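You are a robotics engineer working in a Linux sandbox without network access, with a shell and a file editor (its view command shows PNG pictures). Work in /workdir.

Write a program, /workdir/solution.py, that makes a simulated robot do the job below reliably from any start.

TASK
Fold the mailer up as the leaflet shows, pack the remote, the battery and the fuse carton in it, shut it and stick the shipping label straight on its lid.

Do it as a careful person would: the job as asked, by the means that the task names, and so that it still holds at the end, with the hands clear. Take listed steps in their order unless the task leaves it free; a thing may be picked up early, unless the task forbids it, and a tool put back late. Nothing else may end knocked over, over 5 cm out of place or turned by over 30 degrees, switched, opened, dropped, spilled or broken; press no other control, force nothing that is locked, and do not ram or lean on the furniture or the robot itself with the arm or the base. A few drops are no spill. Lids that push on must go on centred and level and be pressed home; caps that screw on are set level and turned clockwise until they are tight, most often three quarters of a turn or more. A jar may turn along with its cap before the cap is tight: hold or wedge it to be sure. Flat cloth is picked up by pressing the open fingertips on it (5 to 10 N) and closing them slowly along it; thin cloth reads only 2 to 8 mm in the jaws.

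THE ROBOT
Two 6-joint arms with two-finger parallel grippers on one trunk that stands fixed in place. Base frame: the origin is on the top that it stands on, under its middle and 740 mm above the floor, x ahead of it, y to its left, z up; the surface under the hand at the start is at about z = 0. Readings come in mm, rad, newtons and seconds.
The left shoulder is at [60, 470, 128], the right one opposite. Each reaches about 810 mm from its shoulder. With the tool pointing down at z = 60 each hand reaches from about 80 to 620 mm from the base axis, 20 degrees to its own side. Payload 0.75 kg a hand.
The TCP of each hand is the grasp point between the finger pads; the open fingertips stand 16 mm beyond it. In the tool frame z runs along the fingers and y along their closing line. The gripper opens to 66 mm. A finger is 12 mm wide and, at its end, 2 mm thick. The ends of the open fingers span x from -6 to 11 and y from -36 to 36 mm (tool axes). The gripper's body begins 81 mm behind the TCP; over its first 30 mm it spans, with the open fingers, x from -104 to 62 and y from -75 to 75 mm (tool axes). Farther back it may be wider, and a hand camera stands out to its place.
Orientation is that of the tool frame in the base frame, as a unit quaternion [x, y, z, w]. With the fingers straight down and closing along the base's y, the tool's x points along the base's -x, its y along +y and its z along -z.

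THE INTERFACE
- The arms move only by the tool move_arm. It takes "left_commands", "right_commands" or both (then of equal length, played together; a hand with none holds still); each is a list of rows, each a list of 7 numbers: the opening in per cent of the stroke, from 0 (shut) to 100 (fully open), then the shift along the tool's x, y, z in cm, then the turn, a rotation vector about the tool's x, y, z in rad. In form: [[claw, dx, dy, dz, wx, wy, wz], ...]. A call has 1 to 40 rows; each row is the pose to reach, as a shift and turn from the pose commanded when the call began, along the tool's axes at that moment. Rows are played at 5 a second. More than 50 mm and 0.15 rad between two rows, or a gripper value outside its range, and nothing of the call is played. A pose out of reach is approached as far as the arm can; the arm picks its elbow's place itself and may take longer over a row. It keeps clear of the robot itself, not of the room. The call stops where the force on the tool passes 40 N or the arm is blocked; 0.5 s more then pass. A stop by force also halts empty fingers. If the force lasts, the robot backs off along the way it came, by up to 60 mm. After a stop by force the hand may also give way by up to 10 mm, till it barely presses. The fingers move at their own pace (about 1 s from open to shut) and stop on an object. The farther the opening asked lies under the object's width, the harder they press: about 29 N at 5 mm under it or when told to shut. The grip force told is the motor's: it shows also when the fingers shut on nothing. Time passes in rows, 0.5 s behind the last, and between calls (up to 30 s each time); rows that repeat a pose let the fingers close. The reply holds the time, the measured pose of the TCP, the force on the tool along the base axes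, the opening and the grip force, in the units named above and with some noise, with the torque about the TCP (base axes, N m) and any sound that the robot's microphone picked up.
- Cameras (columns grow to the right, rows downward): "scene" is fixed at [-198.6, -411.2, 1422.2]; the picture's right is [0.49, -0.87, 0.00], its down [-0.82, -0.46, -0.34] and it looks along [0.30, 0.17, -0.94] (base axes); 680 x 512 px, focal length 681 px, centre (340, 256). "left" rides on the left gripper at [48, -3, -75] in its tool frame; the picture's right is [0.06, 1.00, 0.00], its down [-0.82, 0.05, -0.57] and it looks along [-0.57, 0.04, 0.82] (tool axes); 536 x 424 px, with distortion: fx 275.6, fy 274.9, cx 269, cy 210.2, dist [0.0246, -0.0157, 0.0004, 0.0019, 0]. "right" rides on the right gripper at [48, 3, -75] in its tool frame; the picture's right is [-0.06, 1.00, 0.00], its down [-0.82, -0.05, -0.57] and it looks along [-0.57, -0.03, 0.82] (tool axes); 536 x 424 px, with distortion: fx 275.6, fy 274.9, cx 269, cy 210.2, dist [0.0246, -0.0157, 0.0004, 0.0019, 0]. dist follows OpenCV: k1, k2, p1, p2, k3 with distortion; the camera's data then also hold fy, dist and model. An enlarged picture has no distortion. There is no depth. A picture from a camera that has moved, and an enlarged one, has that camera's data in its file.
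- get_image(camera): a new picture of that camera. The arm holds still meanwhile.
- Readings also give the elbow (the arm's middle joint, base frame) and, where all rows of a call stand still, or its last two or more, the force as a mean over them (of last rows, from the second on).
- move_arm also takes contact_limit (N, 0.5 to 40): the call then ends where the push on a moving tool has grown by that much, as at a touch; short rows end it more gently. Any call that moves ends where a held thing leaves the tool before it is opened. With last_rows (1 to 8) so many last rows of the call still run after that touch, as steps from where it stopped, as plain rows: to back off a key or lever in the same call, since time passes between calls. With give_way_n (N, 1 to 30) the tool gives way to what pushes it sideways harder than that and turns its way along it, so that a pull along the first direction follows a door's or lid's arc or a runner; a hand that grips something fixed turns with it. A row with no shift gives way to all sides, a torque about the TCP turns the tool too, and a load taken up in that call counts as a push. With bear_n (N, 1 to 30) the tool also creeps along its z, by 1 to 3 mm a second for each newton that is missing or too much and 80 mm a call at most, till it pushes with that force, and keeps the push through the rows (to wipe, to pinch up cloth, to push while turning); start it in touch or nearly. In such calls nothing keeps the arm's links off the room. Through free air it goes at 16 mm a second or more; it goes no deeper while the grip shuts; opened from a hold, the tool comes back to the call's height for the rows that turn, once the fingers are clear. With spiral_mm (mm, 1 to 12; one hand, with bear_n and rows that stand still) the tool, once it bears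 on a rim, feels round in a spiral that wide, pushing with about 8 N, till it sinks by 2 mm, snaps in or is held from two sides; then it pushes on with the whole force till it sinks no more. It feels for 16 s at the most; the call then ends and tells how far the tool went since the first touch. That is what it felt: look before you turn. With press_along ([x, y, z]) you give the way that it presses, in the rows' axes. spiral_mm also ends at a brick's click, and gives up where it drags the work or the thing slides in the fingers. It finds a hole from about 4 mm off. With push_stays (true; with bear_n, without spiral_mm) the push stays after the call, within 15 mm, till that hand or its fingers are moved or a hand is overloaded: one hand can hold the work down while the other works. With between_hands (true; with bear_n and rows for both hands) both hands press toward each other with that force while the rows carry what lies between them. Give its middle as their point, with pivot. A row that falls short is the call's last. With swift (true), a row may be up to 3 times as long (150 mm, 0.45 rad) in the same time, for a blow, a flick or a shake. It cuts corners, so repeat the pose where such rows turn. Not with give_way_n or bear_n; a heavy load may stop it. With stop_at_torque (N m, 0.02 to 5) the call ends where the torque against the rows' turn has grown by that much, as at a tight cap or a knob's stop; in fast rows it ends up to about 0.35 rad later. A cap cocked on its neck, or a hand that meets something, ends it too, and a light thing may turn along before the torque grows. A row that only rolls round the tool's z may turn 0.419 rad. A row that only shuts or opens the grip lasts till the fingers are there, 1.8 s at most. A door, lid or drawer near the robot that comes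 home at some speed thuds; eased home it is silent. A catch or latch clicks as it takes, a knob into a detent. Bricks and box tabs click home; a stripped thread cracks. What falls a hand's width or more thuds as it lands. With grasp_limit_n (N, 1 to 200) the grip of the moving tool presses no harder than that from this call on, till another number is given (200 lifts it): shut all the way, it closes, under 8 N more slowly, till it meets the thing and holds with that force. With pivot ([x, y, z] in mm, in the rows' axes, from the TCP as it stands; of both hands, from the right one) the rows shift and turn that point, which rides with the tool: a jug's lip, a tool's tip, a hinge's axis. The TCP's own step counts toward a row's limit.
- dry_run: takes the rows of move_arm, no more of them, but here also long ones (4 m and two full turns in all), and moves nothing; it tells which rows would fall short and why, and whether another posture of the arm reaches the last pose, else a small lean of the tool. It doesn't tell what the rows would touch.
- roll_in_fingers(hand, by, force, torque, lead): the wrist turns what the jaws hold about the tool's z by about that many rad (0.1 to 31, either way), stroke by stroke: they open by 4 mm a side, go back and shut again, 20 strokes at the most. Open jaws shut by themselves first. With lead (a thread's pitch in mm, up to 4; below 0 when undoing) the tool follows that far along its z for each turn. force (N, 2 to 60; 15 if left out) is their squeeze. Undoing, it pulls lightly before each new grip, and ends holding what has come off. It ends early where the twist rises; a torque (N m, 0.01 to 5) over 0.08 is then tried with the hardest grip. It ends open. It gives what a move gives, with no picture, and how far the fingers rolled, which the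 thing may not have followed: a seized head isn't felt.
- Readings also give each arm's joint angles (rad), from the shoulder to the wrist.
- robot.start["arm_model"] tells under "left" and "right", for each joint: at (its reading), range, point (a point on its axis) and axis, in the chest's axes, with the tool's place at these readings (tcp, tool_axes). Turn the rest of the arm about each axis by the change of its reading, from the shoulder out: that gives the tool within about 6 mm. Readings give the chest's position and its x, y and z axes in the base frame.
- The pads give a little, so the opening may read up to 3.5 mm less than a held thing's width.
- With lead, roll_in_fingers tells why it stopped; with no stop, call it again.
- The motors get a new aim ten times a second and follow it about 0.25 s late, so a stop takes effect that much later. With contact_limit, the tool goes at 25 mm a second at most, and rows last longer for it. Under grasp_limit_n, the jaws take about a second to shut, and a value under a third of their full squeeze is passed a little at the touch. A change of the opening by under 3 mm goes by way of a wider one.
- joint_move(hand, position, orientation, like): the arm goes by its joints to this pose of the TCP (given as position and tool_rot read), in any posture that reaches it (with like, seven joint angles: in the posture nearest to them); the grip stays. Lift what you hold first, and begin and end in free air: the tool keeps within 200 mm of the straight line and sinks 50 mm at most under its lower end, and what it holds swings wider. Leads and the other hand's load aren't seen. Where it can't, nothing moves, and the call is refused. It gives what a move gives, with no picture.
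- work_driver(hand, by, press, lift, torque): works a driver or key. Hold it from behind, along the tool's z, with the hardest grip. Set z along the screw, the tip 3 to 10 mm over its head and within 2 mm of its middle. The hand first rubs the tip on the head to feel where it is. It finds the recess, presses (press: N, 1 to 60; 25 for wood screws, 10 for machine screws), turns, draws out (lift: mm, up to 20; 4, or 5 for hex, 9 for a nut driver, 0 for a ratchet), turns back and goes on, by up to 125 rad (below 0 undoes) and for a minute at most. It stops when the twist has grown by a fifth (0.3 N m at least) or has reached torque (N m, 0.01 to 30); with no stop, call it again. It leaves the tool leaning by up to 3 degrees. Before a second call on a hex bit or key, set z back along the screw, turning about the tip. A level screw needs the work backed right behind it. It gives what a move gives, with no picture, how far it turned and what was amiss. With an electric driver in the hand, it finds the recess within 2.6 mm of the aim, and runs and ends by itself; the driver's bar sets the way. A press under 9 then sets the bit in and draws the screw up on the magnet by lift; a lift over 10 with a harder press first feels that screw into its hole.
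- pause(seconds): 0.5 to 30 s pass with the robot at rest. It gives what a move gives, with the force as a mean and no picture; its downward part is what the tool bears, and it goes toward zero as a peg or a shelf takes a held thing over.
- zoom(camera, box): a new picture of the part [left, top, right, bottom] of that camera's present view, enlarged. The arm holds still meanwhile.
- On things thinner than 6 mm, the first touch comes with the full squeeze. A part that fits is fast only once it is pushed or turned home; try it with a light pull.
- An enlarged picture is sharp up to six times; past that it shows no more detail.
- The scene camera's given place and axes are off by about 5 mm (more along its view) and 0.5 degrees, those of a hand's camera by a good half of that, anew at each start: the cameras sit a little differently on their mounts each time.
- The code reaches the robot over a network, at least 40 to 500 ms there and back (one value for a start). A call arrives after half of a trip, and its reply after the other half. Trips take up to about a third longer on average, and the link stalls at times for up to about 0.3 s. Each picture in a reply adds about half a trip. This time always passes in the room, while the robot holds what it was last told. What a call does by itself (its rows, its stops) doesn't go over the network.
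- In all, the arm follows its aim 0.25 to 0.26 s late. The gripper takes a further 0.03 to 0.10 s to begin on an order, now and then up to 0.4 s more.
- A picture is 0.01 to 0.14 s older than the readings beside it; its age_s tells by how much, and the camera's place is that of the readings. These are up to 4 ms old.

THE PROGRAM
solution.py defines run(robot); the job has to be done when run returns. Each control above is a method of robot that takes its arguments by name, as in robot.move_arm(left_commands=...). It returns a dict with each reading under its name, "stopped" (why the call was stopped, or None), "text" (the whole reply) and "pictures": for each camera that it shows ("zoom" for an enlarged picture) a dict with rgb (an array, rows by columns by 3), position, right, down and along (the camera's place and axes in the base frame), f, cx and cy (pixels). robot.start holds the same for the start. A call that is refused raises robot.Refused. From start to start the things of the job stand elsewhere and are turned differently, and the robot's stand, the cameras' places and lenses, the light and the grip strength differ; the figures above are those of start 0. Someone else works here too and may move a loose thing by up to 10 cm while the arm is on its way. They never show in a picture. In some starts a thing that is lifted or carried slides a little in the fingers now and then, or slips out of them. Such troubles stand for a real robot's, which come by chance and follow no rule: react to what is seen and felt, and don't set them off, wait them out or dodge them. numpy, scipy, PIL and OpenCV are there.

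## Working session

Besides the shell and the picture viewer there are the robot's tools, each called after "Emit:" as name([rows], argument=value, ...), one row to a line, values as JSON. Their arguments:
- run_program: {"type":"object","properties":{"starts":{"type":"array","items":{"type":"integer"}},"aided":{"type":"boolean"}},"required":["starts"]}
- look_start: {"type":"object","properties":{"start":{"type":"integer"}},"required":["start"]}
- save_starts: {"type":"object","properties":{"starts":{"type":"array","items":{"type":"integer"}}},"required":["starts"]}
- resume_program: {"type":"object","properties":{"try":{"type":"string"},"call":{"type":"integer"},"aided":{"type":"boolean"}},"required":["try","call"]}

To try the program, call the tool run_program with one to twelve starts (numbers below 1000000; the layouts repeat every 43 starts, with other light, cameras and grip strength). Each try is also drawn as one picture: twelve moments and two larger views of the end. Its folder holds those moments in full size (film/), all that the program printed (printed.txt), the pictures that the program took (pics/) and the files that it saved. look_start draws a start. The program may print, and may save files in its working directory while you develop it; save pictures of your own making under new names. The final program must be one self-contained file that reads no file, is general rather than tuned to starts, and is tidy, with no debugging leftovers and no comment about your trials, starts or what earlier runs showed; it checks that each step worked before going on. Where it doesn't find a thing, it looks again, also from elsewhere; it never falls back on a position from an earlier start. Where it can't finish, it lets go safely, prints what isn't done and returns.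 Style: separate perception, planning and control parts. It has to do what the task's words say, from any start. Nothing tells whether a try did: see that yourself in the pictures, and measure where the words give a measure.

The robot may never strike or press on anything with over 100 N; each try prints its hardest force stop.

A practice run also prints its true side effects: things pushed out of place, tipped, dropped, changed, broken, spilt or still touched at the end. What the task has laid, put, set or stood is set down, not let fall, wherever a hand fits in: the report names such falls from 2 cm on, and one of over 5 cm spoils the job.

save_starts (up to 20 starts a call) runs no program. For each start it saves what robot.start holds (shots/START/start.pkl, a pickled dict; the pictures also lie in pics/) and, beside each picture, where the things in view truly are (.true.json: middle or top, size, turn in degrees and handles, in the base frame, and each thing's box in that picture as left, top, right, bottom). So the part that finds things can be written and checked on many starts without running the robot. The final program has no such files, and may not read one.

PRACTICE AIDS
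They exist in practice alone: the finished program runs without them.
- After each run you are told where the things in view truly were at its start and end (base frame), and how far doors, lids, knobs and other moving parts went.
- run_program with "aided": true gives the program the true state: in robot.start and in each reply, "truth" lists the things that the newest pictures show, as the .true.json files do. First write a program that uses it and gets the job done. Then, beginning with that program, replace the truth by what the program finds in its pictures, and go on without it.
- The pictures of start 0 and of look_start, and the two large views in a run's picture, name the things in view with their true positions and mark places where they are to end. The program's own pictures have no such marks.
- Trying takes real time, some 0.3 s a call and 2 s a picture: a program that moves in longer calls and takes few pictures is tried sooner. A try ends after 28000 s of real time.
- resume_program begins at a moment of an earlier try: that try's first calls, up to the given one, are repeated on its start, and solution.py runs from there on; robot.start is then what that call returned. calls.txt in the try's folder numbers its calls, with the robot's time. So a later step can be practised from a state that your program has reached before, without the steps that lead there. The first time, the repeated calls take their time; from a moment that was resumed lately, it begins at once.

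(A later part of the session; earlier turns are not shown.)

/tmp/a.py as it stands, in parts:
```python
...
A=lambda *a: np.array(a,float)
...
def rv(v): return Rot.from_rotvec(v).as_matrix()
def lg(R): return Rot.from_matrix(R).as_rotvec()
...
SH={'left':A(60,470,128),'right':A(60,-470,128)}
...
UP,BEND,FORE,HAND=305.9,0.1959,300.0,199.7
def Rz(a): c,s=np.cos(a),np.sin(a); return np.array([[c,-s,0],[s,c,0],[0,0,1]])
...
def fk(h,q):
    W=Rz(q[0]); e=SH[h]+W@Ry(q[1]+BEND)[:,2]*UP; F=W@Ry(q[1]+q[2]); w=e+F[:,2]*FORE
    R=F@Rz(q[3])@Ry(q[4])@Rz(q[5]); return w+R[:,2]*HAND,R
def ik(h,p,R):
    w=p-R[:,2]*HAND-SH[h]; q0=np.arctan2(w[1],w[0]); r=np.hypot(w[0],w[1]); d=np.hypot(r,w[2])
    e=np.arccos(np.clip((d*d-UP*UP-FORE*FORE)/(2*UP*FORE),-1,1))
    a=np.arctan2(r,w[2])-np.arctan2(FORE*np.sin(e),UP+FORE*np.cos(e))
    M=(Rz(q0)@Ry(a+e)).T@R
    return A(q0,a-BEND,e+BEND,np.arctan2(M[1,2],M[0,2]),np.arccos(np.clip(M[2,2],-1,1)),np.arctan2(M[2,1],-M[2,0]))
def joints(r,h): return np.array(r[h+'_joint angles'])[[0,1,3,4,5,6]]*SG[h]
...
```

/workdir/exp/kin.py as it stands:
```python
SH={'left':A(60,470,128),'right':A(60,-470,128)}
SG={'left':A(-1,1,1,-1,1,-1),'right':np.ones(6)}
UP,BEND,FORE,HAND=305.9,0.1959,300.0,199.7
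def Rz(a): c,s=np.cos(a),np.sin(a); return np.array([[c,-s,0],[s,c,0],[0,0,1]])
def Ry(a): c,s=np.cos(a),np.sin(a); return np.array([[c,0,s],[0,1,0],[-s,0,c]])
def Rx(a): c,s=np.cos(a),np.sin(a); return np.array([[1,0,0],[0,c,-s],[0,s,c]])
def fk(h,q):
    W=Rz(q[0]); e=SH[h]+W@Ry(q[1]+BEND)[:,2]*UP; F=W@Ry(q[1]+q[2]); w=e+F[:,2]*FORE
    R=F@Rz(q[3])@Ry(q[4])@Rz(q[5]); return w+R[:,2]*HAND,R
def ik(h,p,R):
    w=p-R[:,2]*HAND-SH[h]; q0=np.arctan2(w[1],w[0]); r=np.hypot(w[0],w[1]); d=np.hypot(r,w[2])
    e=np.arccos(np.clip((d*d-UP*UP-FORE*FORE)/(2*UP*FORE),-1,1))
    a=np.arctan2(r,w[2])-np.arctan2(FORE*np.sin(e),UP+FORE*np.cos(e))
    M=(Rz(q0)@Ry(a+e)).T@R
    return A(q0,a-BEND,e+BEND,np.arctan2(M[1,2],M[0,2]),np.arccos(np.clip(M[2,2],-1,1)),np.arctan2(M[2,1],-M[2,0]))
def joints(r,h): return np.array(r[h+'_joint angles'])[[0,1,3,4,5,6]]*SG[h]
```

```bash
cd /workdir; cat > exp/vis0.py <<'E'
import cv2
from scipy.optimize import least_squares
from scipy.ndimage import map_coordinates
HALF=[(0,-119),(5.5,-120.5),(9.5,-124.5),(11,-130),(95,-130),(97,-127.5),(124,-126),(149.3,-112),(149.3,-66.5),(146,-62.6),(146,-60.5),(169.3,-60.5),(171,-57),(244.3,-53),(244.3,-44),(247.5,-40),(247.5,-22),(244.3,-18),(244.3,18),(247.5,22),(247.5,40),(244.3,44),(244.3,53),(171,57),(169.3,60.5),(146,60.5),(146,62.6),(149.3,66.5),(149.3,112),(124,126),(97,127.5),(92,131),(106,136),(118,143.5),(137,162),(147,176),(148.5,182),(148.5,214.5),(138,219),(89,236),(87,244.5),(82.3,245),(82.3,285),(80.5,293),(77,299),(71.5,304),(62,307),(0,307)]
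OUT=np.array(HALF+[(-u,v) for u,v in HALF[-2:0:-1]],float)
def samples(poly,step=5):
    P=[];T=[]
    for a,b in zip(poly,np.roll(poly,-1,0)):
        L=np.linalg.norm(b-a)
        if L<9: continue
        n=max(1,int(L/step))
        for t in (np.arange(n)+.5)/n: P.append(a+(b-a)*t);T.append((b-a)/L)
    return np.array(P),np.array(T)
def campose(c): 
    R=np.c_[c['right'],c['down'],c['along']]; U,_,V=np.linalg.svd(R); return np.array(c['position'],float),U@V
def proj(c,P,pose=None):
    p,R=pose or campose(c); X=(P-p)@R; z=np.maximum(X[...,2],1); x=X[...,0]/z; y=X[...,1]/z
    if 'dist' in c:
        k1,k2,p1,p2,_=c['dist']; r=np.minimum(x*x+y*y,2); g=1+k1*r+k2*r*r
        x,y=x*g+2*p1*x*y+p2*(r+2*x*x),y*g+p1*(r+2*y*y)+2*p2*x*y
    return np.stack([x*c['f']+c['cx']-.5,y*c.get('fy',c['f'])+c['cy']-.5],-1)
def fit_flat(c,Mp,Ma,pose=None,ranges=(40,25,15,8,4,3)):
    im=cv2.GaussianBlur(c['rgb'].astype('f4'),(0,0),.7); g=im[...,0]-im[...,1]; ch=g/(im[...,0]+im[...,1]+10)
    S,T=samples(OUT); R=Rz(Ma); P=np.c_[S,np.full(len(S),3.)]@R.T+Mp; N=np.c_[T[:,1],-T[:,0],0*T[:,0]]@R.T; T=np.c_[T,0*T[:,0]]@R.T
    pose=pose or campose(c)
    for rg in ranges:
        P[:,2]=np.where(((pose[0]-P)*N).sum(1)>0,0,3)
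        x=proj(c,P,pose); t=proj(c,P+T,pose)-x; n=np.c_[t[:,1],-t[:,0]]; n/=np.linalg.norm(n,axis=1)[:,None]; n*=np.sign(((proj(c,P+N,pose)-x)*n).sum(1))[:,None]
        k=np.arange(-rg-3,rg+3.1,.5); Q=x[:,None]+k[None,:,None]*n[:,None]
        v=map_coordinates(g,[Q[...,1],Q[...,0]],order=1,cval=np.nan); w=map_coordinates(ch,[Q[...,1],Q[...,0]],order=1,cval=np.nan)
        d=np.where((w[:,:-12]>.04)&(w[:,12:]<-.04),v[:,5:-7]-v[:,7:-5],0); d=np.nan_to_num(d)
        i=d.argmax(1); ok=d.max(1)>3; off=k[6:-6][i]
        f=lambda z:((proj(c,P[ok],(pose[0]+z[:3],rv(z[3:]/300)@pose[1]))-x[ok])*n[ok]).sum(1)-off[ok]
        r=least_squares(lambda z:np.r_[f(z),z*.02],np.zeros(6),loss='cauchy',f_scale=max(rg/6,.6)); z=r.x
        pose=(pose[0]+z[:3],rv(z[3:]/300)@pose[1])
    return pose,ok.sum(),np.median(np.abs(f(0*z)))
E
cat exp/lib0.py exp/kin.py exp/vis0.py > /tmp/a.py; cat >> /tmp/a.py <<'E'
from PIL import Image
out={}
for s,yaw in ((22,-88.8),(34,-97.6),(42,-77.7)):
    log,pics=pickle.load(open(f'runs/006_start{s}/id.pkl','rb'))
    m=[t for t in log[0][1]['truth'] if t['name']=='mailer'][0]; Mp=A(*m['centre'][:2],0)
    for hh in H:
      for h,i,c,_ in pics:
        if h!=hh: continue
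        pose,n,e=fit_flat(c,Mp,np.radians(yaw)); p0,R0=campose(c); r=log[i][1]
        Rt=Rot.from_quat(r[h+'_tool_rot']).as_matrix(); dR=pose[1]@R0.T
        tip=A(*r[h+'_position'])+16*Rt[:,2]; dt=pose[0]+dR@(tip-p0)-tip; q=joints(r,h)
        print(s,h[0],n,'%.2f'%e,'dtip(arm)',Rz(q[0]).T@dt,'rot(arm)',np.degrees(Rz(q[0]).T@lg(dR)),'rot(tool)',np.degrees(Rt.T@lg(dR)),q)
        out.setdefault((s,h),[]).append((q,dt,lg(dR),n,e,r,log[i][0][h],joints(log[i-1][1],h)))
pickle.dump(out,open('/tmp/cal.pkl','wb'))
E
python3 /tmp/a.py
```

```text
22 l 132 0.09 dtip(arm) [-4.1  3.1  2.7] rot(arm) [-4.  -0.9  1.2] rot(tool) [ 2.8 -1.6 -2.8] [-0.8 -0.   1.9 -0.   0.9  0.2]
22 l 216 0.02 dtip(arm) [-1.1 -2.5  3.2] rot(arm) [-4.4 -0.8  0.9] rot(tool) [ 2.9 -3.4 -1. ] [-0.8 -0.   1.8 -0.   1.4  0.7]
22 l 153 0.03 dtip(arm) [5.4 1.5 8. ] rot(arm) [-3.6 -1.3  2.2] rot(tool) [-1.1 -4.1 -1.3] [-0.5  0.1  1.9 -0.5  1.2  1.5]
22 l 185 0.45 dtip(arm) [2.1 0.7 4.9] rot(arm) [-3.9 -0.9  1.5] rot(tool) [-1.2 -3.6 -2. ] [-0.6  0.1  1.8 -0.2  1.1  1.6]
22 l 151 0.02 dtip(arm) [ 1.9 -0.3  6.7] rot(arm) [-4.8 -1.   1.2] rot(tool) [ 4.  -3.   0.9] [-0.7  0.5  1.3 -0.3  1.7  0.4]
22 l 195 0.04 dtip(arm) [-1.3 -1.   4. ] rot(arm) [-4.3 -0.8  0.8] rot(tool) [ 2.8 -3.2 -1.4] [-0.8  0.   1.8 -0.   1.2  0.7]
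22 l 134 0.05 dtip(arm) [-7.2  0.9  1.3] rot(arm) [-3.7 -0.4  2. ] rot(tool) [ 2.3  0.7 -3.5] [-1.1 -0.1  2.2  0.5  0.6 -0.5]
22 l 137 0.03 dtip(arm) [-1.3 -0.3  5.3] rot(arm) [-3.9 -0.8  1.8] rot(tool) [ 2.9 -2.2 -2.4] [-0.9  0.1  1.9 -0.   1.   0.4]
22 l 170 0.05 dtip(arm) [ 0.9 -1.9  5.3] rot(arm) [-4.2 -0.9  1.7] rot(tool) [ 3.2 -3.1 -1.1] [-0.8  0.1  1.8 -0.2  1.3  0.6]
22 r 218 0.03 dtip(arm) [-2.  -3.6  1.5] rot(arm) [-1.   1.7  2.9] rot(tool) [-2.2  1.5 -2.3] [ 0.6  0.2  1.6  0.3  1.4 -1.5]
22 r 249 0.02 dtip(arm) [-3.4 -3.8 -1.1] rot(arm) [-1.7  1.7  2.9] rot(tool) [-1.1  2.  -3. ] [ 0.8 -0.3  2.1  0.2  1.  -0.9]
22 r 159 0.04 dtip(arm) [-2.4 -3.  -1. ] rot(arm) [-2.1  1.9  2.2] rot(tool) [ 0.5  1.5 -3.2] [ 0.9  0.   1.8 -0.3  0.9 -0.2]
22 r 225 0.06 dtip(arm) [-2.1 -2.7  1.4] rot(arm) [-1.3  1.8  2.4] rot(tool) [-0.2  2.4 -2.2] [ 0.7  0.3  1.3  0.1  1.6 -0.6]
22 r 212 0.06 dtip(arm) [-2.3 -4.6  2.5] rot(arm) [-0.9  0.9  3.1] rot(tool) [ 0.2  2.7 -2.1] [ 0.7  0.3  1.6  0.5  1.5 -0.6]
22 r 118 0.38 dtip(arm) [-1.8 -3.1  1.6] rot(arm) [-1.1  2.2  2.6] rot(tool) [-0.9  1.6 -3. ] [ 0.8  0.2  1.8 -0.2  1.  -0.7]
22 r 240 0.02 dtip(arm) [-2.7 -4.6  1. ] rot(arm) [-1.1  1.2  3.1] rot(tool) [-0.   2.5 -2.4] [ 0.7  0.   1.8  0.4  1.4 -0.6]
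22 r 248 0.01 dtip(arm) [-2.1 -3.8  1.2] rot(arm) [-2.2  2.3  2. ] rot(tool) [ 0.6  1.8 -3.2] [ 1.  -0.2  2.1 -0.4  0.9 -0.2]
22 r 175 0.09 dtip(arm) [-1.8 -3.7 -0.6] rot(arm) [-2.3  2.   2. ] rot(tool) [ 0.7  1.3 -3.3] [ 0.9 -0.1  2.1 -0.5  0.8 -0. ]
34 l 159 0.04 dtip(arm) [2.8 2.7 0.9] rot(arm) [-2.3 -1.5  3.3] rot(tool) [ 0.5  0.  -4.3] [-1.1 -0.3  2.1  0.4  0.9 -0.8]
34 l 186 0.03 dtip(arm) [ 2.4 -1.3 -0.4] rot(arm) [0.  0.5 3.7] rot(tool) [ 0.5 -0.2 -3.7] [-0.8  0.2  1.5 -0.1  1.6  0.3]
34 l 181 0.44 dtip(arm) [ 2.3 -2.5 -0.1] rot(arm) [-1.   0.8  3.5] rot(tool) [ 0.5 -0.3 -3.7] [-0.7 -0.1  2.1 -0.3  1.   0.6]
34 l 124 0.04 dtip(arm) [ 2.7 -0.3  2.7] rot(arm) [-2.5 -0.4  3.4] rot(tool) [ 0.6  0.2 -4.1] [-1.  -0.1  2.2  0.2  0.6 -0.3]
34 l 176 0.02 dtip(arm) [-0.3 -3.   0.3] rot(arm) [0.1 1.2 3.5] rot(tool) [ 0.1 -0.4 -3.7] [-0.6  0.3  1.6 -0.4  1.4  1.3]
34 l 161 0.11 dtip(arm) [ 3.  -1.9  0. ] rot(arm) [-1.4  0.9  3.4] rot(tool) [ 0.6 -0.2 -3.7] [-0.7 -0.   2.1 -0.3  0.9  0.4]
34 l 176 0.02 dtip(arm) [ 2.4 -1.  -2.6] rot(arm) [-2.2 -1.4  3.3] rot(tool) [ 0.4 -0.7 -4.1] [-0.8 -0.1  2.1  0.4  0.8  0.4]
34 l 217 0.01 dtip(arm) [ 0.5 -1.9 -0.9] rot(arm) [0.9 1.5 3.2] rot(tool) [ 0.2 -0.2 -3.6] [-0.6  0.3  1.3 -0.4  1.8  0.8]
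34 l 169 0.02 dtip(arm) [ 2.2 -0.9 -0.5] rot(arm) [0.5 1.7 3.2] rot(tool) [ 0.3 -0.  -3.6] [-0.7  0.2  1.6 -0.5  1.6  0.1]
34 r 214 0.06 dtip(arm) [-0.3  0.6 -0.7] rot(arm) [ 1.5 -0.5  0.1] rot(tool) [ 0.2 -1.4 -0.7] [ 0.6  0.5  1.1  0.3  1.8 -1.4]
34 r 218 0.04 dtip(arm) [-0.6  0.1 -1. ] rot(arm) [ 0.9 -0.6  0.1] rot(tool) [ 0.7 -0.9  0. ] [ 0.5  0.   1.9  0.3  1.  -1.8]
34 r 184 0.14 dtip(arm) [-0.6  0.2  0.6] rot(arm) [ 0.9 -0.7 -0.1] rot(tool) [ 0.4 -1.   0.1] [ 0.7  0.   1.9  0.4  1.  -1.5]
34 r 219 0.46 dtip(arm) [0.7 1.8 0.7] rot(arm) [ 0.4 -0.8  0. ] rot(tool) [-0.7 -0.5  0.1] [ 1.  -0.2  2.2  0.   0.8  0.5]
34 r 200 0.08 dtip(arm) [-0.6  0.9 -1.3] rot(arm) [ 1.4 -0.4  0.5] rot(tool) [ 0.2 -1.3 -0.7] [ 0.7  0.6  0.9  0.1  1.8 -1.4]
34 r 183 0.04 dtip(arm) [0.8 0.4 1.5] rot(arm) [ 1.2 -0.8 -0.1] rot(tool) [-0.2 -1.3 -0.5] [ 0.6  0.4  1.4  0.4  1.6 -0.9]
34 r 192 0.08 dtip(arm) [0.5 0.6 0.9] rot(arm) [ 0.9 -1.   0.1] rot(tool) [-0.7 -1.1 -0. ] [ 0.7 -0.2  2.   0.3  1.  -0.2]
34 r 201 0.07 dtip(arm) [-0.1  2.2 -0.7] rot(arm) [ 0.9 -0.8  0.3] rot(tool) [-0.8 -0.9 -0.1] [ 0.9 -0.   1.9 -0.1  1.1 -0.1]
34 r 211 0.05 dtip(arm) [-1.1  2.2 -2.3] rot(arm) [ 1.  -0.7  0.5] rot(tool) [-0.2 -1.3 -0.1] [ 0.8 -0.   1.7 -0.2  1.1 -0.7]
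42 l 177 0.02 dtip(arm) [-1.1 -2.9 -4.3] rot(arm) [ 0.1 -1.1 -3.2] rot(tool) [-0.3  0.2  3.3] [-0.8  0.1  1.9 -0.4  1.2  0.6]
42 l 239 0.44 dtip(arm) [-2.2 -1.8 -8.2] rot(arm) [-0.  -0.6 -3. ] rot(tool) [-0.2  0.2  3.1] [-0.6  0.3  1.4 -0.2  1.6  1.3]
42 l 116 0.45 dtip(arm) [ 0.7 -2.2 -6.3] rot(arm) [ 1.   0.5 -2.8] rot(tool) [-0.6 -0.4  2.9] [-0.9  0.2  1.8  0.5  0.9  0.6]
42 l 214 0.03 dtip(arm) [-1.4 -3.  -5.8] rot(arm) [-0.2 -1.  -3. ] rot(tool) [-0.2  0.2  3.2] [-0.6  0.2  1.7 -0.3  1.4  0.8]
42 l 248 0.45 dtip(arm) [-3.3 -3.1 -6.2] rot(arm) [-1.  -0.7 -2.5] rot(tool) [-0.2  0.2  2.7] [-0.6  0.7  0.7 -0.3  2.2  1. ]
42 l 210 0.46 dtip(arm) [-0.3 -3.4 -5.2] rot(arm) [ 0.2 -0.9 -3.2] rot(tool) [-0.2 -0.   3.4] [-0.8  0.   2.  -0.3  1.1  0.5]
42 l 249 0.46 dtip(arm) [-1.6 -1.3 -7.5] rot(arm) [ 0.2 -0.3 -3. ] rot(tool) [-0.3  0.1  3. ] [-0.7  0.2  1.4 -0.   1.5  1.1]
42 l 188 0.46 dtip(arm) [ 0.3 -3.  -7.5] rot(arm) [ 1.1 -0.4 -3.1] rot(tool) [-0.5 -0.4  3.2] [-0.8  0.2  1.8  0.1  0.8  0.9]
42 l 177 0.13 dtip(arm) [-1.6 -1.2 -6.6] rot(arm) [ 0.2 -1.1 -2.9] rot(tool) [0.  0.4 3.1] [-0.6  0.2  1.4 -0.4  1.5  1.6]
42 r 143 0.06 dtip(arm) [ 2.5 -6.6 -0.7] rot(arm) [ 2.   1.  -1.4] rot(tool) [-1.6  1.8  1.1] [ 1.2  0.   1.9 -0.5  1.1  0.3]
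42 r 199 0.08 dtip(arm) [2.4 6.2 0.5] rot(arm) [2.4 1.  0.1] rot(tool) [-0.4 -2.5  0.5] [ 0.7  0.2  1.4  0.2  1.4 -1.8]
42 r 143 0.01 dtip(arm) [6.2 2.9 4. ] rot(arm) [2.4 0.6 0.3] rot(tool) [-2.  -1.4 -0.6] [ 0.7  0.4  1.3  0.4  1.8 -0.9]
42 r 197 0.02 dtip(arm) [ 5.5  2.2 -0.3] rot(arm) [ 2.1  0.9 -0.7] rot(tool) [-1.7 -0.8  1.4] [ 0.8 -0.2  2.  -0.   0.9 -0.9]
42 r 202 0.05 dtip(arm) [6.3 3.7 1.3] rot(arm) [ 2.3  0.9 -0.4] rot(tool) [-2.  -1.4  0.6] [ 0.8  0.2  1.6  0.2  1.3 -1. ]
42 r 147 0.03 dtip(arm) [ 6.7 -1.9  1. ] rot(arm) [ 2.   1.  -0.9] rot(tool) [-2.   0.7  1.2] [ 1.  -0.   2.   0.   1.  -0.2]
42 r 181 0.01 dtip(arm) [7.9 2.6 2.5] rot(arm) [ 2.4  0.7 -0.3] rot(tool) [-2.3 -0.9  0.1] [ 0.8  0.2  1.7  0.3  1.5 -0.7]
42 r 138 0.04 dtip(arm) [ 1.3 -7.7  0.9] rot(arm) [ 1.8  1.1 -1.8] rot(tool) [-0.6  2.2  1.5] [ 1.3 -0.   2.  -0.5  1.   0.7]
42 r 221 0.09 dtip(arm) [6.3 2.4 0.8] rot(arm) [ 2.   1.  -0.9] rot(tool) [-1.6 -0.9  1.6] [ 0.9 -0.1  2.2  0.   0.8 -1.1]
```

```bash
cd /workdir; cat exp/lib0.py exp/kin.py exp/vis0.py > /tmp/a.py; cat >> /tmp/a.py <<'E'
out=pickle.load(open('/tmp/cal.pkl','rb'))
def model(h,q,z):
    p0,R0=fk(h,q)
    w=p0-R0[:,2]*HAND; reach=np.hypot(*(w-SH[h])[:2])
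    dq=z[:6]/1000+A(0,z[17]*(reach-400)/1e5,0,0,z[18]/1000*np.sin(q[1]+q[2]+q[4]),0)
    p,R=fk(h,q+dq); B=rv(A(z[9],z[10],0)/1000)
    p=SH[h]+B@(p-SH[h])+z[6:9]; R=B@R
    p=p+R@z[11:14]; R=R@rv(z[14:17]/1000)
    return p+16*R[:,2]-p0-16*R0[:,2],lg(R@R0.T)
sets={'j':range(6),'j+base':range(9),'j+tool':[*range(6),11,12,13],'j+tool6':[*range(6),*range(11,17)],'j+b+t':[*range(9),11,12,13],'j+b+t6':[*range(9),*range(11,17)],'all':range(19)}
for k,d in out.items():
    for n,ix in sets.items():
        ix=list(ix)
        def f(x):
            z=np.zeros(19); z[ix]=x; o=[]
            for q,dt,dr,*_ in d:
                a,b=model(k[1],q,z); o.append(np.r_[a-dt,(b-dr)*300])
            return np.r_[np.ravel(o),x*.01]
        r=least_squares(f,np.zeros(len(ix))); e=r.fun[:-len(ix)].reshape(-1,6)
        print(k,n,'rms mm %.2f deg %.2f'%(e[:,:3].std(),np.degrees(e[:,3:].std()/300)),r.x.round(0) if n in('j+tool6','all','j+base') else '')
E
python3 /tmp/a.py
```

```text
(22, 'left') j rms mm 1.25 deg 0.25 
(22, 'left') j+base rms mm 0.80 deg 0.10 [ 16.   3.  -2. -79. -14.  18.   2.   9.   3.]
(22, 'left') j+tool rms mm 0.87 deg 0.16 
(22, 'left') j+tool6 rms mm 0.75 deg 0.12 [ 27. -12.  12. -75. -16.  14.   3.   2.  -2.   7.   2.  14.]
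(22, 'left') j+b+t rms mm 0.70 deg 0.10 
(22, 'left') j+b+t6 rms mm 0.66 deg 0.07 
(22, 'left') all rms mm 0.37 deg 0.08 [ 24. -13.   5. -70. -12.  12.  -1.   2.  -2.  -5.  12.   1.   1.  -3.   0.   4.  12.   1.   1.]
(22, 'right') j rms mm 1.13 deg 0.26 
(22, 'right') j+base rms mm 0.83 deg 0.16 [ 14.   1.   7. -23.  24. -27.   7.   0.   4.]
(22, 'right') j+tool rms mm 0.97 deg 0.20 
(22, 'right') j+tool6 rms mm 1.01 deg 0.14 [  6.  19. -19. -29.  35. -16.   0.   0.  -4.  -4.  -8. -16.]
(22, 'right') j+b+t rms mm 0.39 deg 0.16 
(22, 'right') j+b+t6 rms mm 0.39 deg 0.11 
(22, 'right') all rms mm 0.36 deg 0.11 [ 15.  -1.  -1. -26.  35. -12.   8.   1.   0.  -7.   3.   1.   1.  -4.   0. -10. -12.  -0.   3.]
(34, 'left') j rms mm 1.30 deg 0.17 
(34, 'left') j+base rms mm 1.28 deg 0.11 [ -9.   1.  -8.  -8.   5. -73.   3.   2.  -2.]
(34, 'left') j+tool rms mm 0.94 deg 0.18 
(34, 'left') j+tool6 rms mm 0.82 deg 0.16 [  1.  -4.  -1.  -4.   1. -33.  -2.  -0.   2.   5.   0. -33.]
(34, 'left') j+b+t rms mm 0.75 deg 0.10 
(34, 'left') j+b+t6 rms mm 0.73 deg 0.10 
(34, 'left') all rms mm 0.51 deg 0.07 [ -6.  -7.  -1.   4.   2. -36.   2.   2.  -1.  -7.  14.  -3.  -2.   2.  -3.  -1. -36.   1.   6.]
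(34, 'right') j rms mm 0.89 deg 0.16 
(34, 'right') j+base rms mm 0.72 deg 0.16 [ -5.   1.  -2.  20. -10. -14.  -2.  -2.  -1.]
(34, 'right') j+tool rms mm 0.61 deg 0.16 
(34, 'right') j+tool6 rms mm 0.56 deg 0.08 [ -6.  -2.   8.  15. -13.  -7.   0.   2.  -1.  -2.  -7.  -7.]
(34, 'right') j+b+t rms mm 0.47 deg 0.15 
(34, 'right') j+b+t6 rms mm 0.46 deg 0.06 
(34, 'right') all rms mm 0.45 deg 0.05 [ -2.   2.   3.  15. -10.  -5.   1.  -2.  -2.   4.  -2.  -0.   2.  -1.  -0.  -5.  -5.   1.  -2.]
(42, 'left') j rms mm 1.62 deg 0.23 
(42, 'left') j+base rms mm 0.98 deg 0.11 [ -8.   3. -13.   4.   5.  45.  -3.   2.  -9.]
(42, 'left') j+tool rms mm 0.73 deg 0.14 
(42, 'left') j+tool6 rms mm 0.72 deg 0.14 [-7.  9. -6.  7. -5. 24.  2. -3.  4. -0. -3. 24.]
(42, 'left') j+b+t rms mm 0.59 deg 0.10 
(42, 'left') j+b+t6 rms mm 0.60 deg 0.09 
(42, 'left') all rms mm 0.53 deg 0.07 [-10.   6.  -4.  11.  -0.  21.   2.   1.  -5. -11.  -1.   0.  -3.   3.  -1.   1.  21.   2.  -0.]
(42, 'right') j rms mm 2.37 deg 0.12 
(42, 'right') j+base rms mm 1.65 deg 0.08 [-8. -8. -2. 39. 28. -7.  9.  6. -3.]
(42, 'right') j+tool rms mm 0.66 deg 0.11 
(42, 'right') j+tool6 rms mm 0.59 deg 0.11 [-18.  10. -19.  38.  27.  -8.  -6.  -3.   2.  -3.  -2.  -8.]
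(42, 'right') j+b+t rms mm 0.60 deg 0.06 
(42, 'right') j+b+t6 rms mm 0.59 deg 0.06 
(42, 'right') all rms mm 0.28 deg 0.04 [-12. -10. -11.  33.  28.  -5.   4.   1.   0.  -6.  18.  -5.  -2.   1.   6.  -2.  -5.   1.   3.]
```

```bash
cd /workdir; cat exp/lib0.py exp/kin.py exp/vis0.py > /tmp/a.py; cat >> /tmp/a.py <<'E'
from PIL import Image
out=pickle.load(open('/tmp/cal.pkl','rb'))
rows=[]
for s in (22,34,42):
    log,pics=pickle.load(open(f'runs/006_start{s}/id.pkl','rb'))
    row=[]
    for hh in H:
        ps=[(c,log[i][1]) for h,i,c,_ in pics if h==hh]
        im=np.max([c['rgb'] for c,r in ps],0); c,r=ps[0]
        im=cv2.resize((255*(im/255)**.6).astype('u1')[120:260,120:420],None,fx=3,fy=3,interpolation=cv2.INTER_CUBIC)
        Rt=Rot.from_quat(r[hh+'_tool_rot']).as_matrix(); p=A(*r[hh+'_position'])
        for sg in (-1,1):
            P=np.array([[8+.27*40,sg*(33+.114*40),16-40],[8,sg*33,16],[8,sg*35,16],[8+.27*40,sg*(35+.45*40),16-40],[8,sg*35,16],[8,sg*33,16],[-2,sg*33,16],[-2-.36*40,sg*(33+.114*40),16-40]])
            x=(proj(c,P@Rt.T+p)+.5-120)*3-.5
            cv2.polylines(im,[np.round(x).astype('i4')],False,(255,0,0),1)
        row.append(im)
        print(s,hh,np.std([Rot.from_quat(r[hh+'_tool_rot']).as_matrix().T@(c['position']-r[hh+'_position']) for c,r in ps],0),np.mean([Rot.from_quat(r[hh+'_tool_rot']).as_matrix().T@(c['position']-r[hh+'_position']) for c,r in ps],0))
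        # stiffness
        T=[];E=[]
        for cm,r in log[1:]:
            q=joints(r,hh); p0,R0=fk(hh,q); J=np.array([np.r_[(fk(hh,q+d)[0]-p0)/1000,lg(fk(hh,q+d)[1]@R0.T)] for d in np.eye(6)*1e-5])/1e-5
            T.append(J@np.r_[r[hh+'_force'],r[hh+'_moment']]); E.append(q-ik(hh,*cm[hh]))
        T=np.array(T);E=np.array(E)
        print('  K',[('%.0f'%np.polyfit(E[:,j],T[:,j],1)[0],'%.2f'%np.polyfit(E[:,j],T[:,j],1)[1],'%.2f'%np.corrcoef(E[:,j],T[:,j])[0,1]) for j in range(6)])
    rows.append(np.hstack(row))
Image.fromarray(np.vstack(rows)).save('/tmp/a.png')
E
python3 /tmp/a.py
```

```text
22 left [0.4 0.4 0.3] [ 47.2  -3.2 -76.1]
  K [('11', '0.01', '0.16'), ('19', '0.11', '0.34'), ('152', '0.42', '0.83'), ('6', '0.02', '0.18'), ('-62', '0.43', '-0.42'), ('-0', '-0.00', '-0.03')]
22 right [0.4 0.4 0.7] [ 48.9   1.7 -75.1]
  K [('-0', '-0.04', '-0.00'), ('3', '0.16', '0.07'), ('137', '-0.20', '0.86'), ('5', '-0.03', '0.13'), ('-21', '-0.15', '-0.12'), ('-2', '-0.00', '-0.27')]
34 left [0.3 0.5 0.3] [ 47.4  -2.6 -76. ]
  K [('53', '-0.05', '0.46'), ('5', '0.07', '0.13'), ('147', '0.29', '0.81'), ('-2', '0.01', '-0.08'), ('-40', '0.05', '-0.24'), ('1', '-0.00', '0.18')]
34 right [0.6 0.9 0.4] [ 46.6   3.  -74.6]
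  K [('21', '-0.00', '0.40'), ('9', '0.16', '0.20'), ('127', '-0.58', '0.68'), ('-0', '0.01', '-0.02'), ('-62', '-0.15', '-0.28'), ('-0', '-0.00', '-0.00')]
42 left [0.5 0.5 0.4] [ 48.   -3.4 -76.2]
  K [('29', '-0.13', '0.34'), ('15', '-0.01', '0.33'), ('91', '0.39', '0.60'), ('10', '-0.02', '0.30'), ('-42', '0.24', '-0.31'), ('1', '-0.00', '0.21')]
42 right [0.8 0.6 0.6] [ 49.3   4.2 -75.1]
  K [('-2', '0.05', '-0.03'), ('24', '0.12', '0.49'), ('139', '-0.28', '0.87'), ('4', '-0.00', '0.11'), ('-62', '-0.00', '-0.48'), ('0', '0.01', '0.01')]
```

View /tmp/a.png

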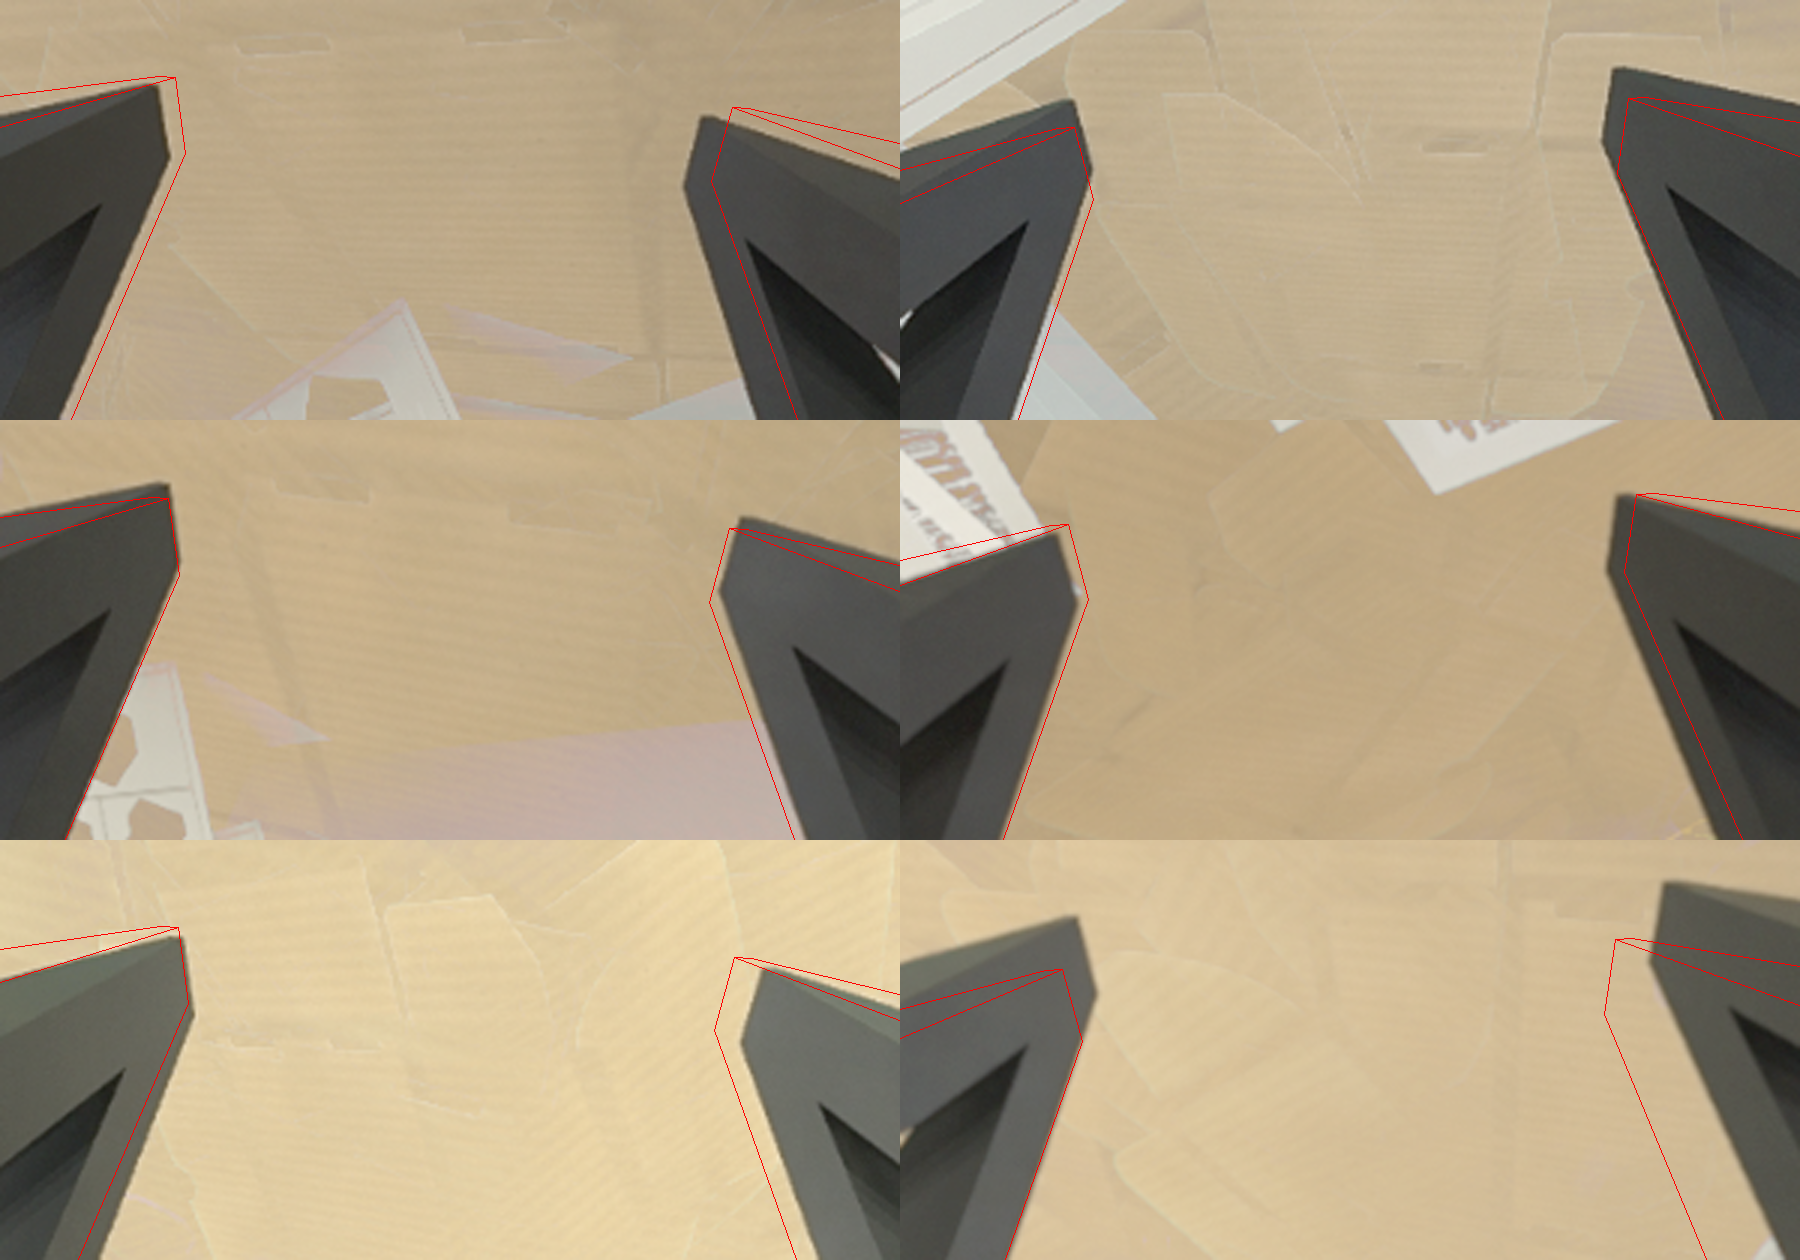

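```bash
cd /workdir
cat exp/lib0.py exp/kin.py exp/vis0.py > /tmp/a.py; cat >> /tmp/a.py <<'E'
from PIL import Image
def load(n):
    c=json.load(open(f'runs/004_start25/pics/{n}_zoom.json')); c['rgb']=np.array(Image.open(f'runs/004_start25/pics/{n}_zoom.png').convert('RGB')); return c
c=load('006'); Mp=A(196,121,0); Ma=np.radians(-95.4)
p0,R0=campose(c)
pose,n,e=fit_flat(c,Mp,Ma); print(pose[0]-p0,np.degrees(lg(pose[1]@R0.T)),n,e)
# constrained: given position, rotation only
S,T=samples(OUT); P=np.c_[S,np.full(len(S),3.)]@Rz(Ma).T+Mp; x=proj(c,P,pose)
z=least_squares(lambda z:(proj(c,P,(p0,rv(z)@R0))-x).ravel(),np.zeros(3)).x; pose=(p0,rv(z)@R0); print(np.degrees(z))
for n,(u0,u1,v0,v1) in (('008',(-255,-60,-110,110)),('009',(20,255,-135,95)),('010',(-155,155,90,312))):
    c=load(n); S=5
    u,v=np.meshgrid(np.arange(u0,u1,1/S),np.arange(v1,v0,-1/S))
    x=proj(c,np.stack([u,v,0*u+3],-1)@Rz(Ma).T+Mp,pose).astype('f4')
    o=cv2.remap(c['rgb'],x[...,0],x[...,1],cv2.INTER_LINEAR)
    m=(cv2.GaussianBlur(o[...,0],(0,0),1)>85).astype('u1')
    cs,_=cv2.findContours(m,cv2.RETR_LIST,cv2.CHAIN_APPROX_NONE)
    for k in sorted(cs,key=cv2.contourArea)[::-1][:3]:
        if cv2.contourArea(k)<1000: continue
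        p=cv2.approxPolyDP(k,2.5,True)[:,0]
        print(n,' '.join(f'({a:.1f},{b:.1f})' for a,b in np.c_[p[:,0]/S+u0,v1-p[:,1]/S]))
E
python3 /tmp/a.py
```

```text
[ 7.8 -4.5 -2.3] [ 0.1 -0.3  0.2] 312 0.48749452689105
[-0.1 -0.7  0.2]
008 (-60.2,110.0) (-71.8,110.0) (-149.6,98.6) (-149.6,65.6) (-146.0,62.0) (-96.4,62.0) (-95.0,61.2) (-95.6,58.4) (-98.6,58.0) (-104.0,59.6) (-169.4,59.6) (-170.0,55.2) (-244.6,52.4) (-244.6,42.4) (-247.8,39.6) (-247.8,21.2) (-244.8,18.8) (-244.6,17.8) (-244.8,-20.0) (-247.8,-22.4) (-247.8,-41.0) (-244.8,-43.2) (-244.8,-53.6) (-170.2,-56.6) (-169.4,-61.0) (-105.4,-61.0) (-98.8,-59.4) (-97.8,-60.2) (-95.8,-60.0) (-95.0,-62.4) (-95.6,-63.2) (-141.4,-63.0) (-145.8,-63.2) (-149.6,-66.8) (-149.8,-109.8) (-99.4,-109.8) (-60.2,-104.0)
008 (-93.8,43.0) (-89.2,42.6) (-89.2,19.0) (-89.8,17.8) (-93.8,17.8) (-94.4,18.6) (-94.4,42.2)
008 (-93.8,-19.0) (-89.8,-19.0) (-89.2,-19.6) (-89.2,-42.6) (-89.8,-44.2) (-94.0,-44.2) (-94.4,-43.2) (-94.4,-19.8)
009 (20.0,89.0) (20.0,-130.6) (94.6,-130.2) (94.6,-129.2) (95.8,-128.2) (124.6,-126.2) (149.0,-112.8) (149.6,-67.0) (145.6,-63.2) (95.8,-63.4) (95.0,-62.8) (95.2,-60.2) (98.4,-59.4) (103.8,-61.0) (169.4,-61.2) (170.0,-56.6) (187.4,-56.4) (244.8,-53.4) (244.8,-43.2) (247.8,-41.0) (248.0,-36.0) (247.8,-22.2) (244.8,-19.8) (244.8,18.8) (248.0,21.4) (247.8,39.8) (244.8,42.2) (244.6,52.4) (200.8,54.6) (170.4,55.2) (169.6,59.6) (104.4,59.8) (98.8,58.0) (95.6,58.4) (95.2,61.2) (97.8,62.0) (145.8,62.0) (149.6,66.0) (149.6,95.0) (60.0,95.0)
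009 (89.4,-19.0) (94.2,-19.4) (93.8,-44.4) (89.0,-43.8)
009 (89.6,43.0) (94.2,42.8) (93.8,17.8) (89.6,17.8) (89.0,18.4) (89.0,40.6)
010 (-148.6,215.0) (-148.8,181.0) (-138.8,166.2) (-128.6,154.2) (-117.4,144.0) (-107.8,137.8) (-97.2,133.6) (-87.6,132.6) (-87.0,129.8) (-94.4,129.2) (-96.0,126.8) (-125.0,125.0) (-149.6,111.2) (-149.6,90.2) (149.6,90.2) (149.6,111.2) (124.8,125.2) (95.6,127.0) (94.2,129.6) (88.6,129.4) (87.2,130.2) (87.4,132.0) (88.2,132.6) (97.0,133.6) (106.4,137.2) (117.2,144.0) (128.2,153.8) (138.6,166.0) (148.6,180.4) (148.6,215.4) (87.6,237.4) (87.6,243.4) (85.6,244.2) (83.0,244.0) (82.0,245.0) (82.4,285.2) (81.0,293.8) (76.4,301.6) (69.0,306.8) (59.0,308.6) (-60.4,308.6) (-68.8,306.8) (-76.0,301.8) (-80.8,294.6) (-82.4,285.0) (-82.0,244.2) (-87.2,243.2) (-87.2,237.4)
```

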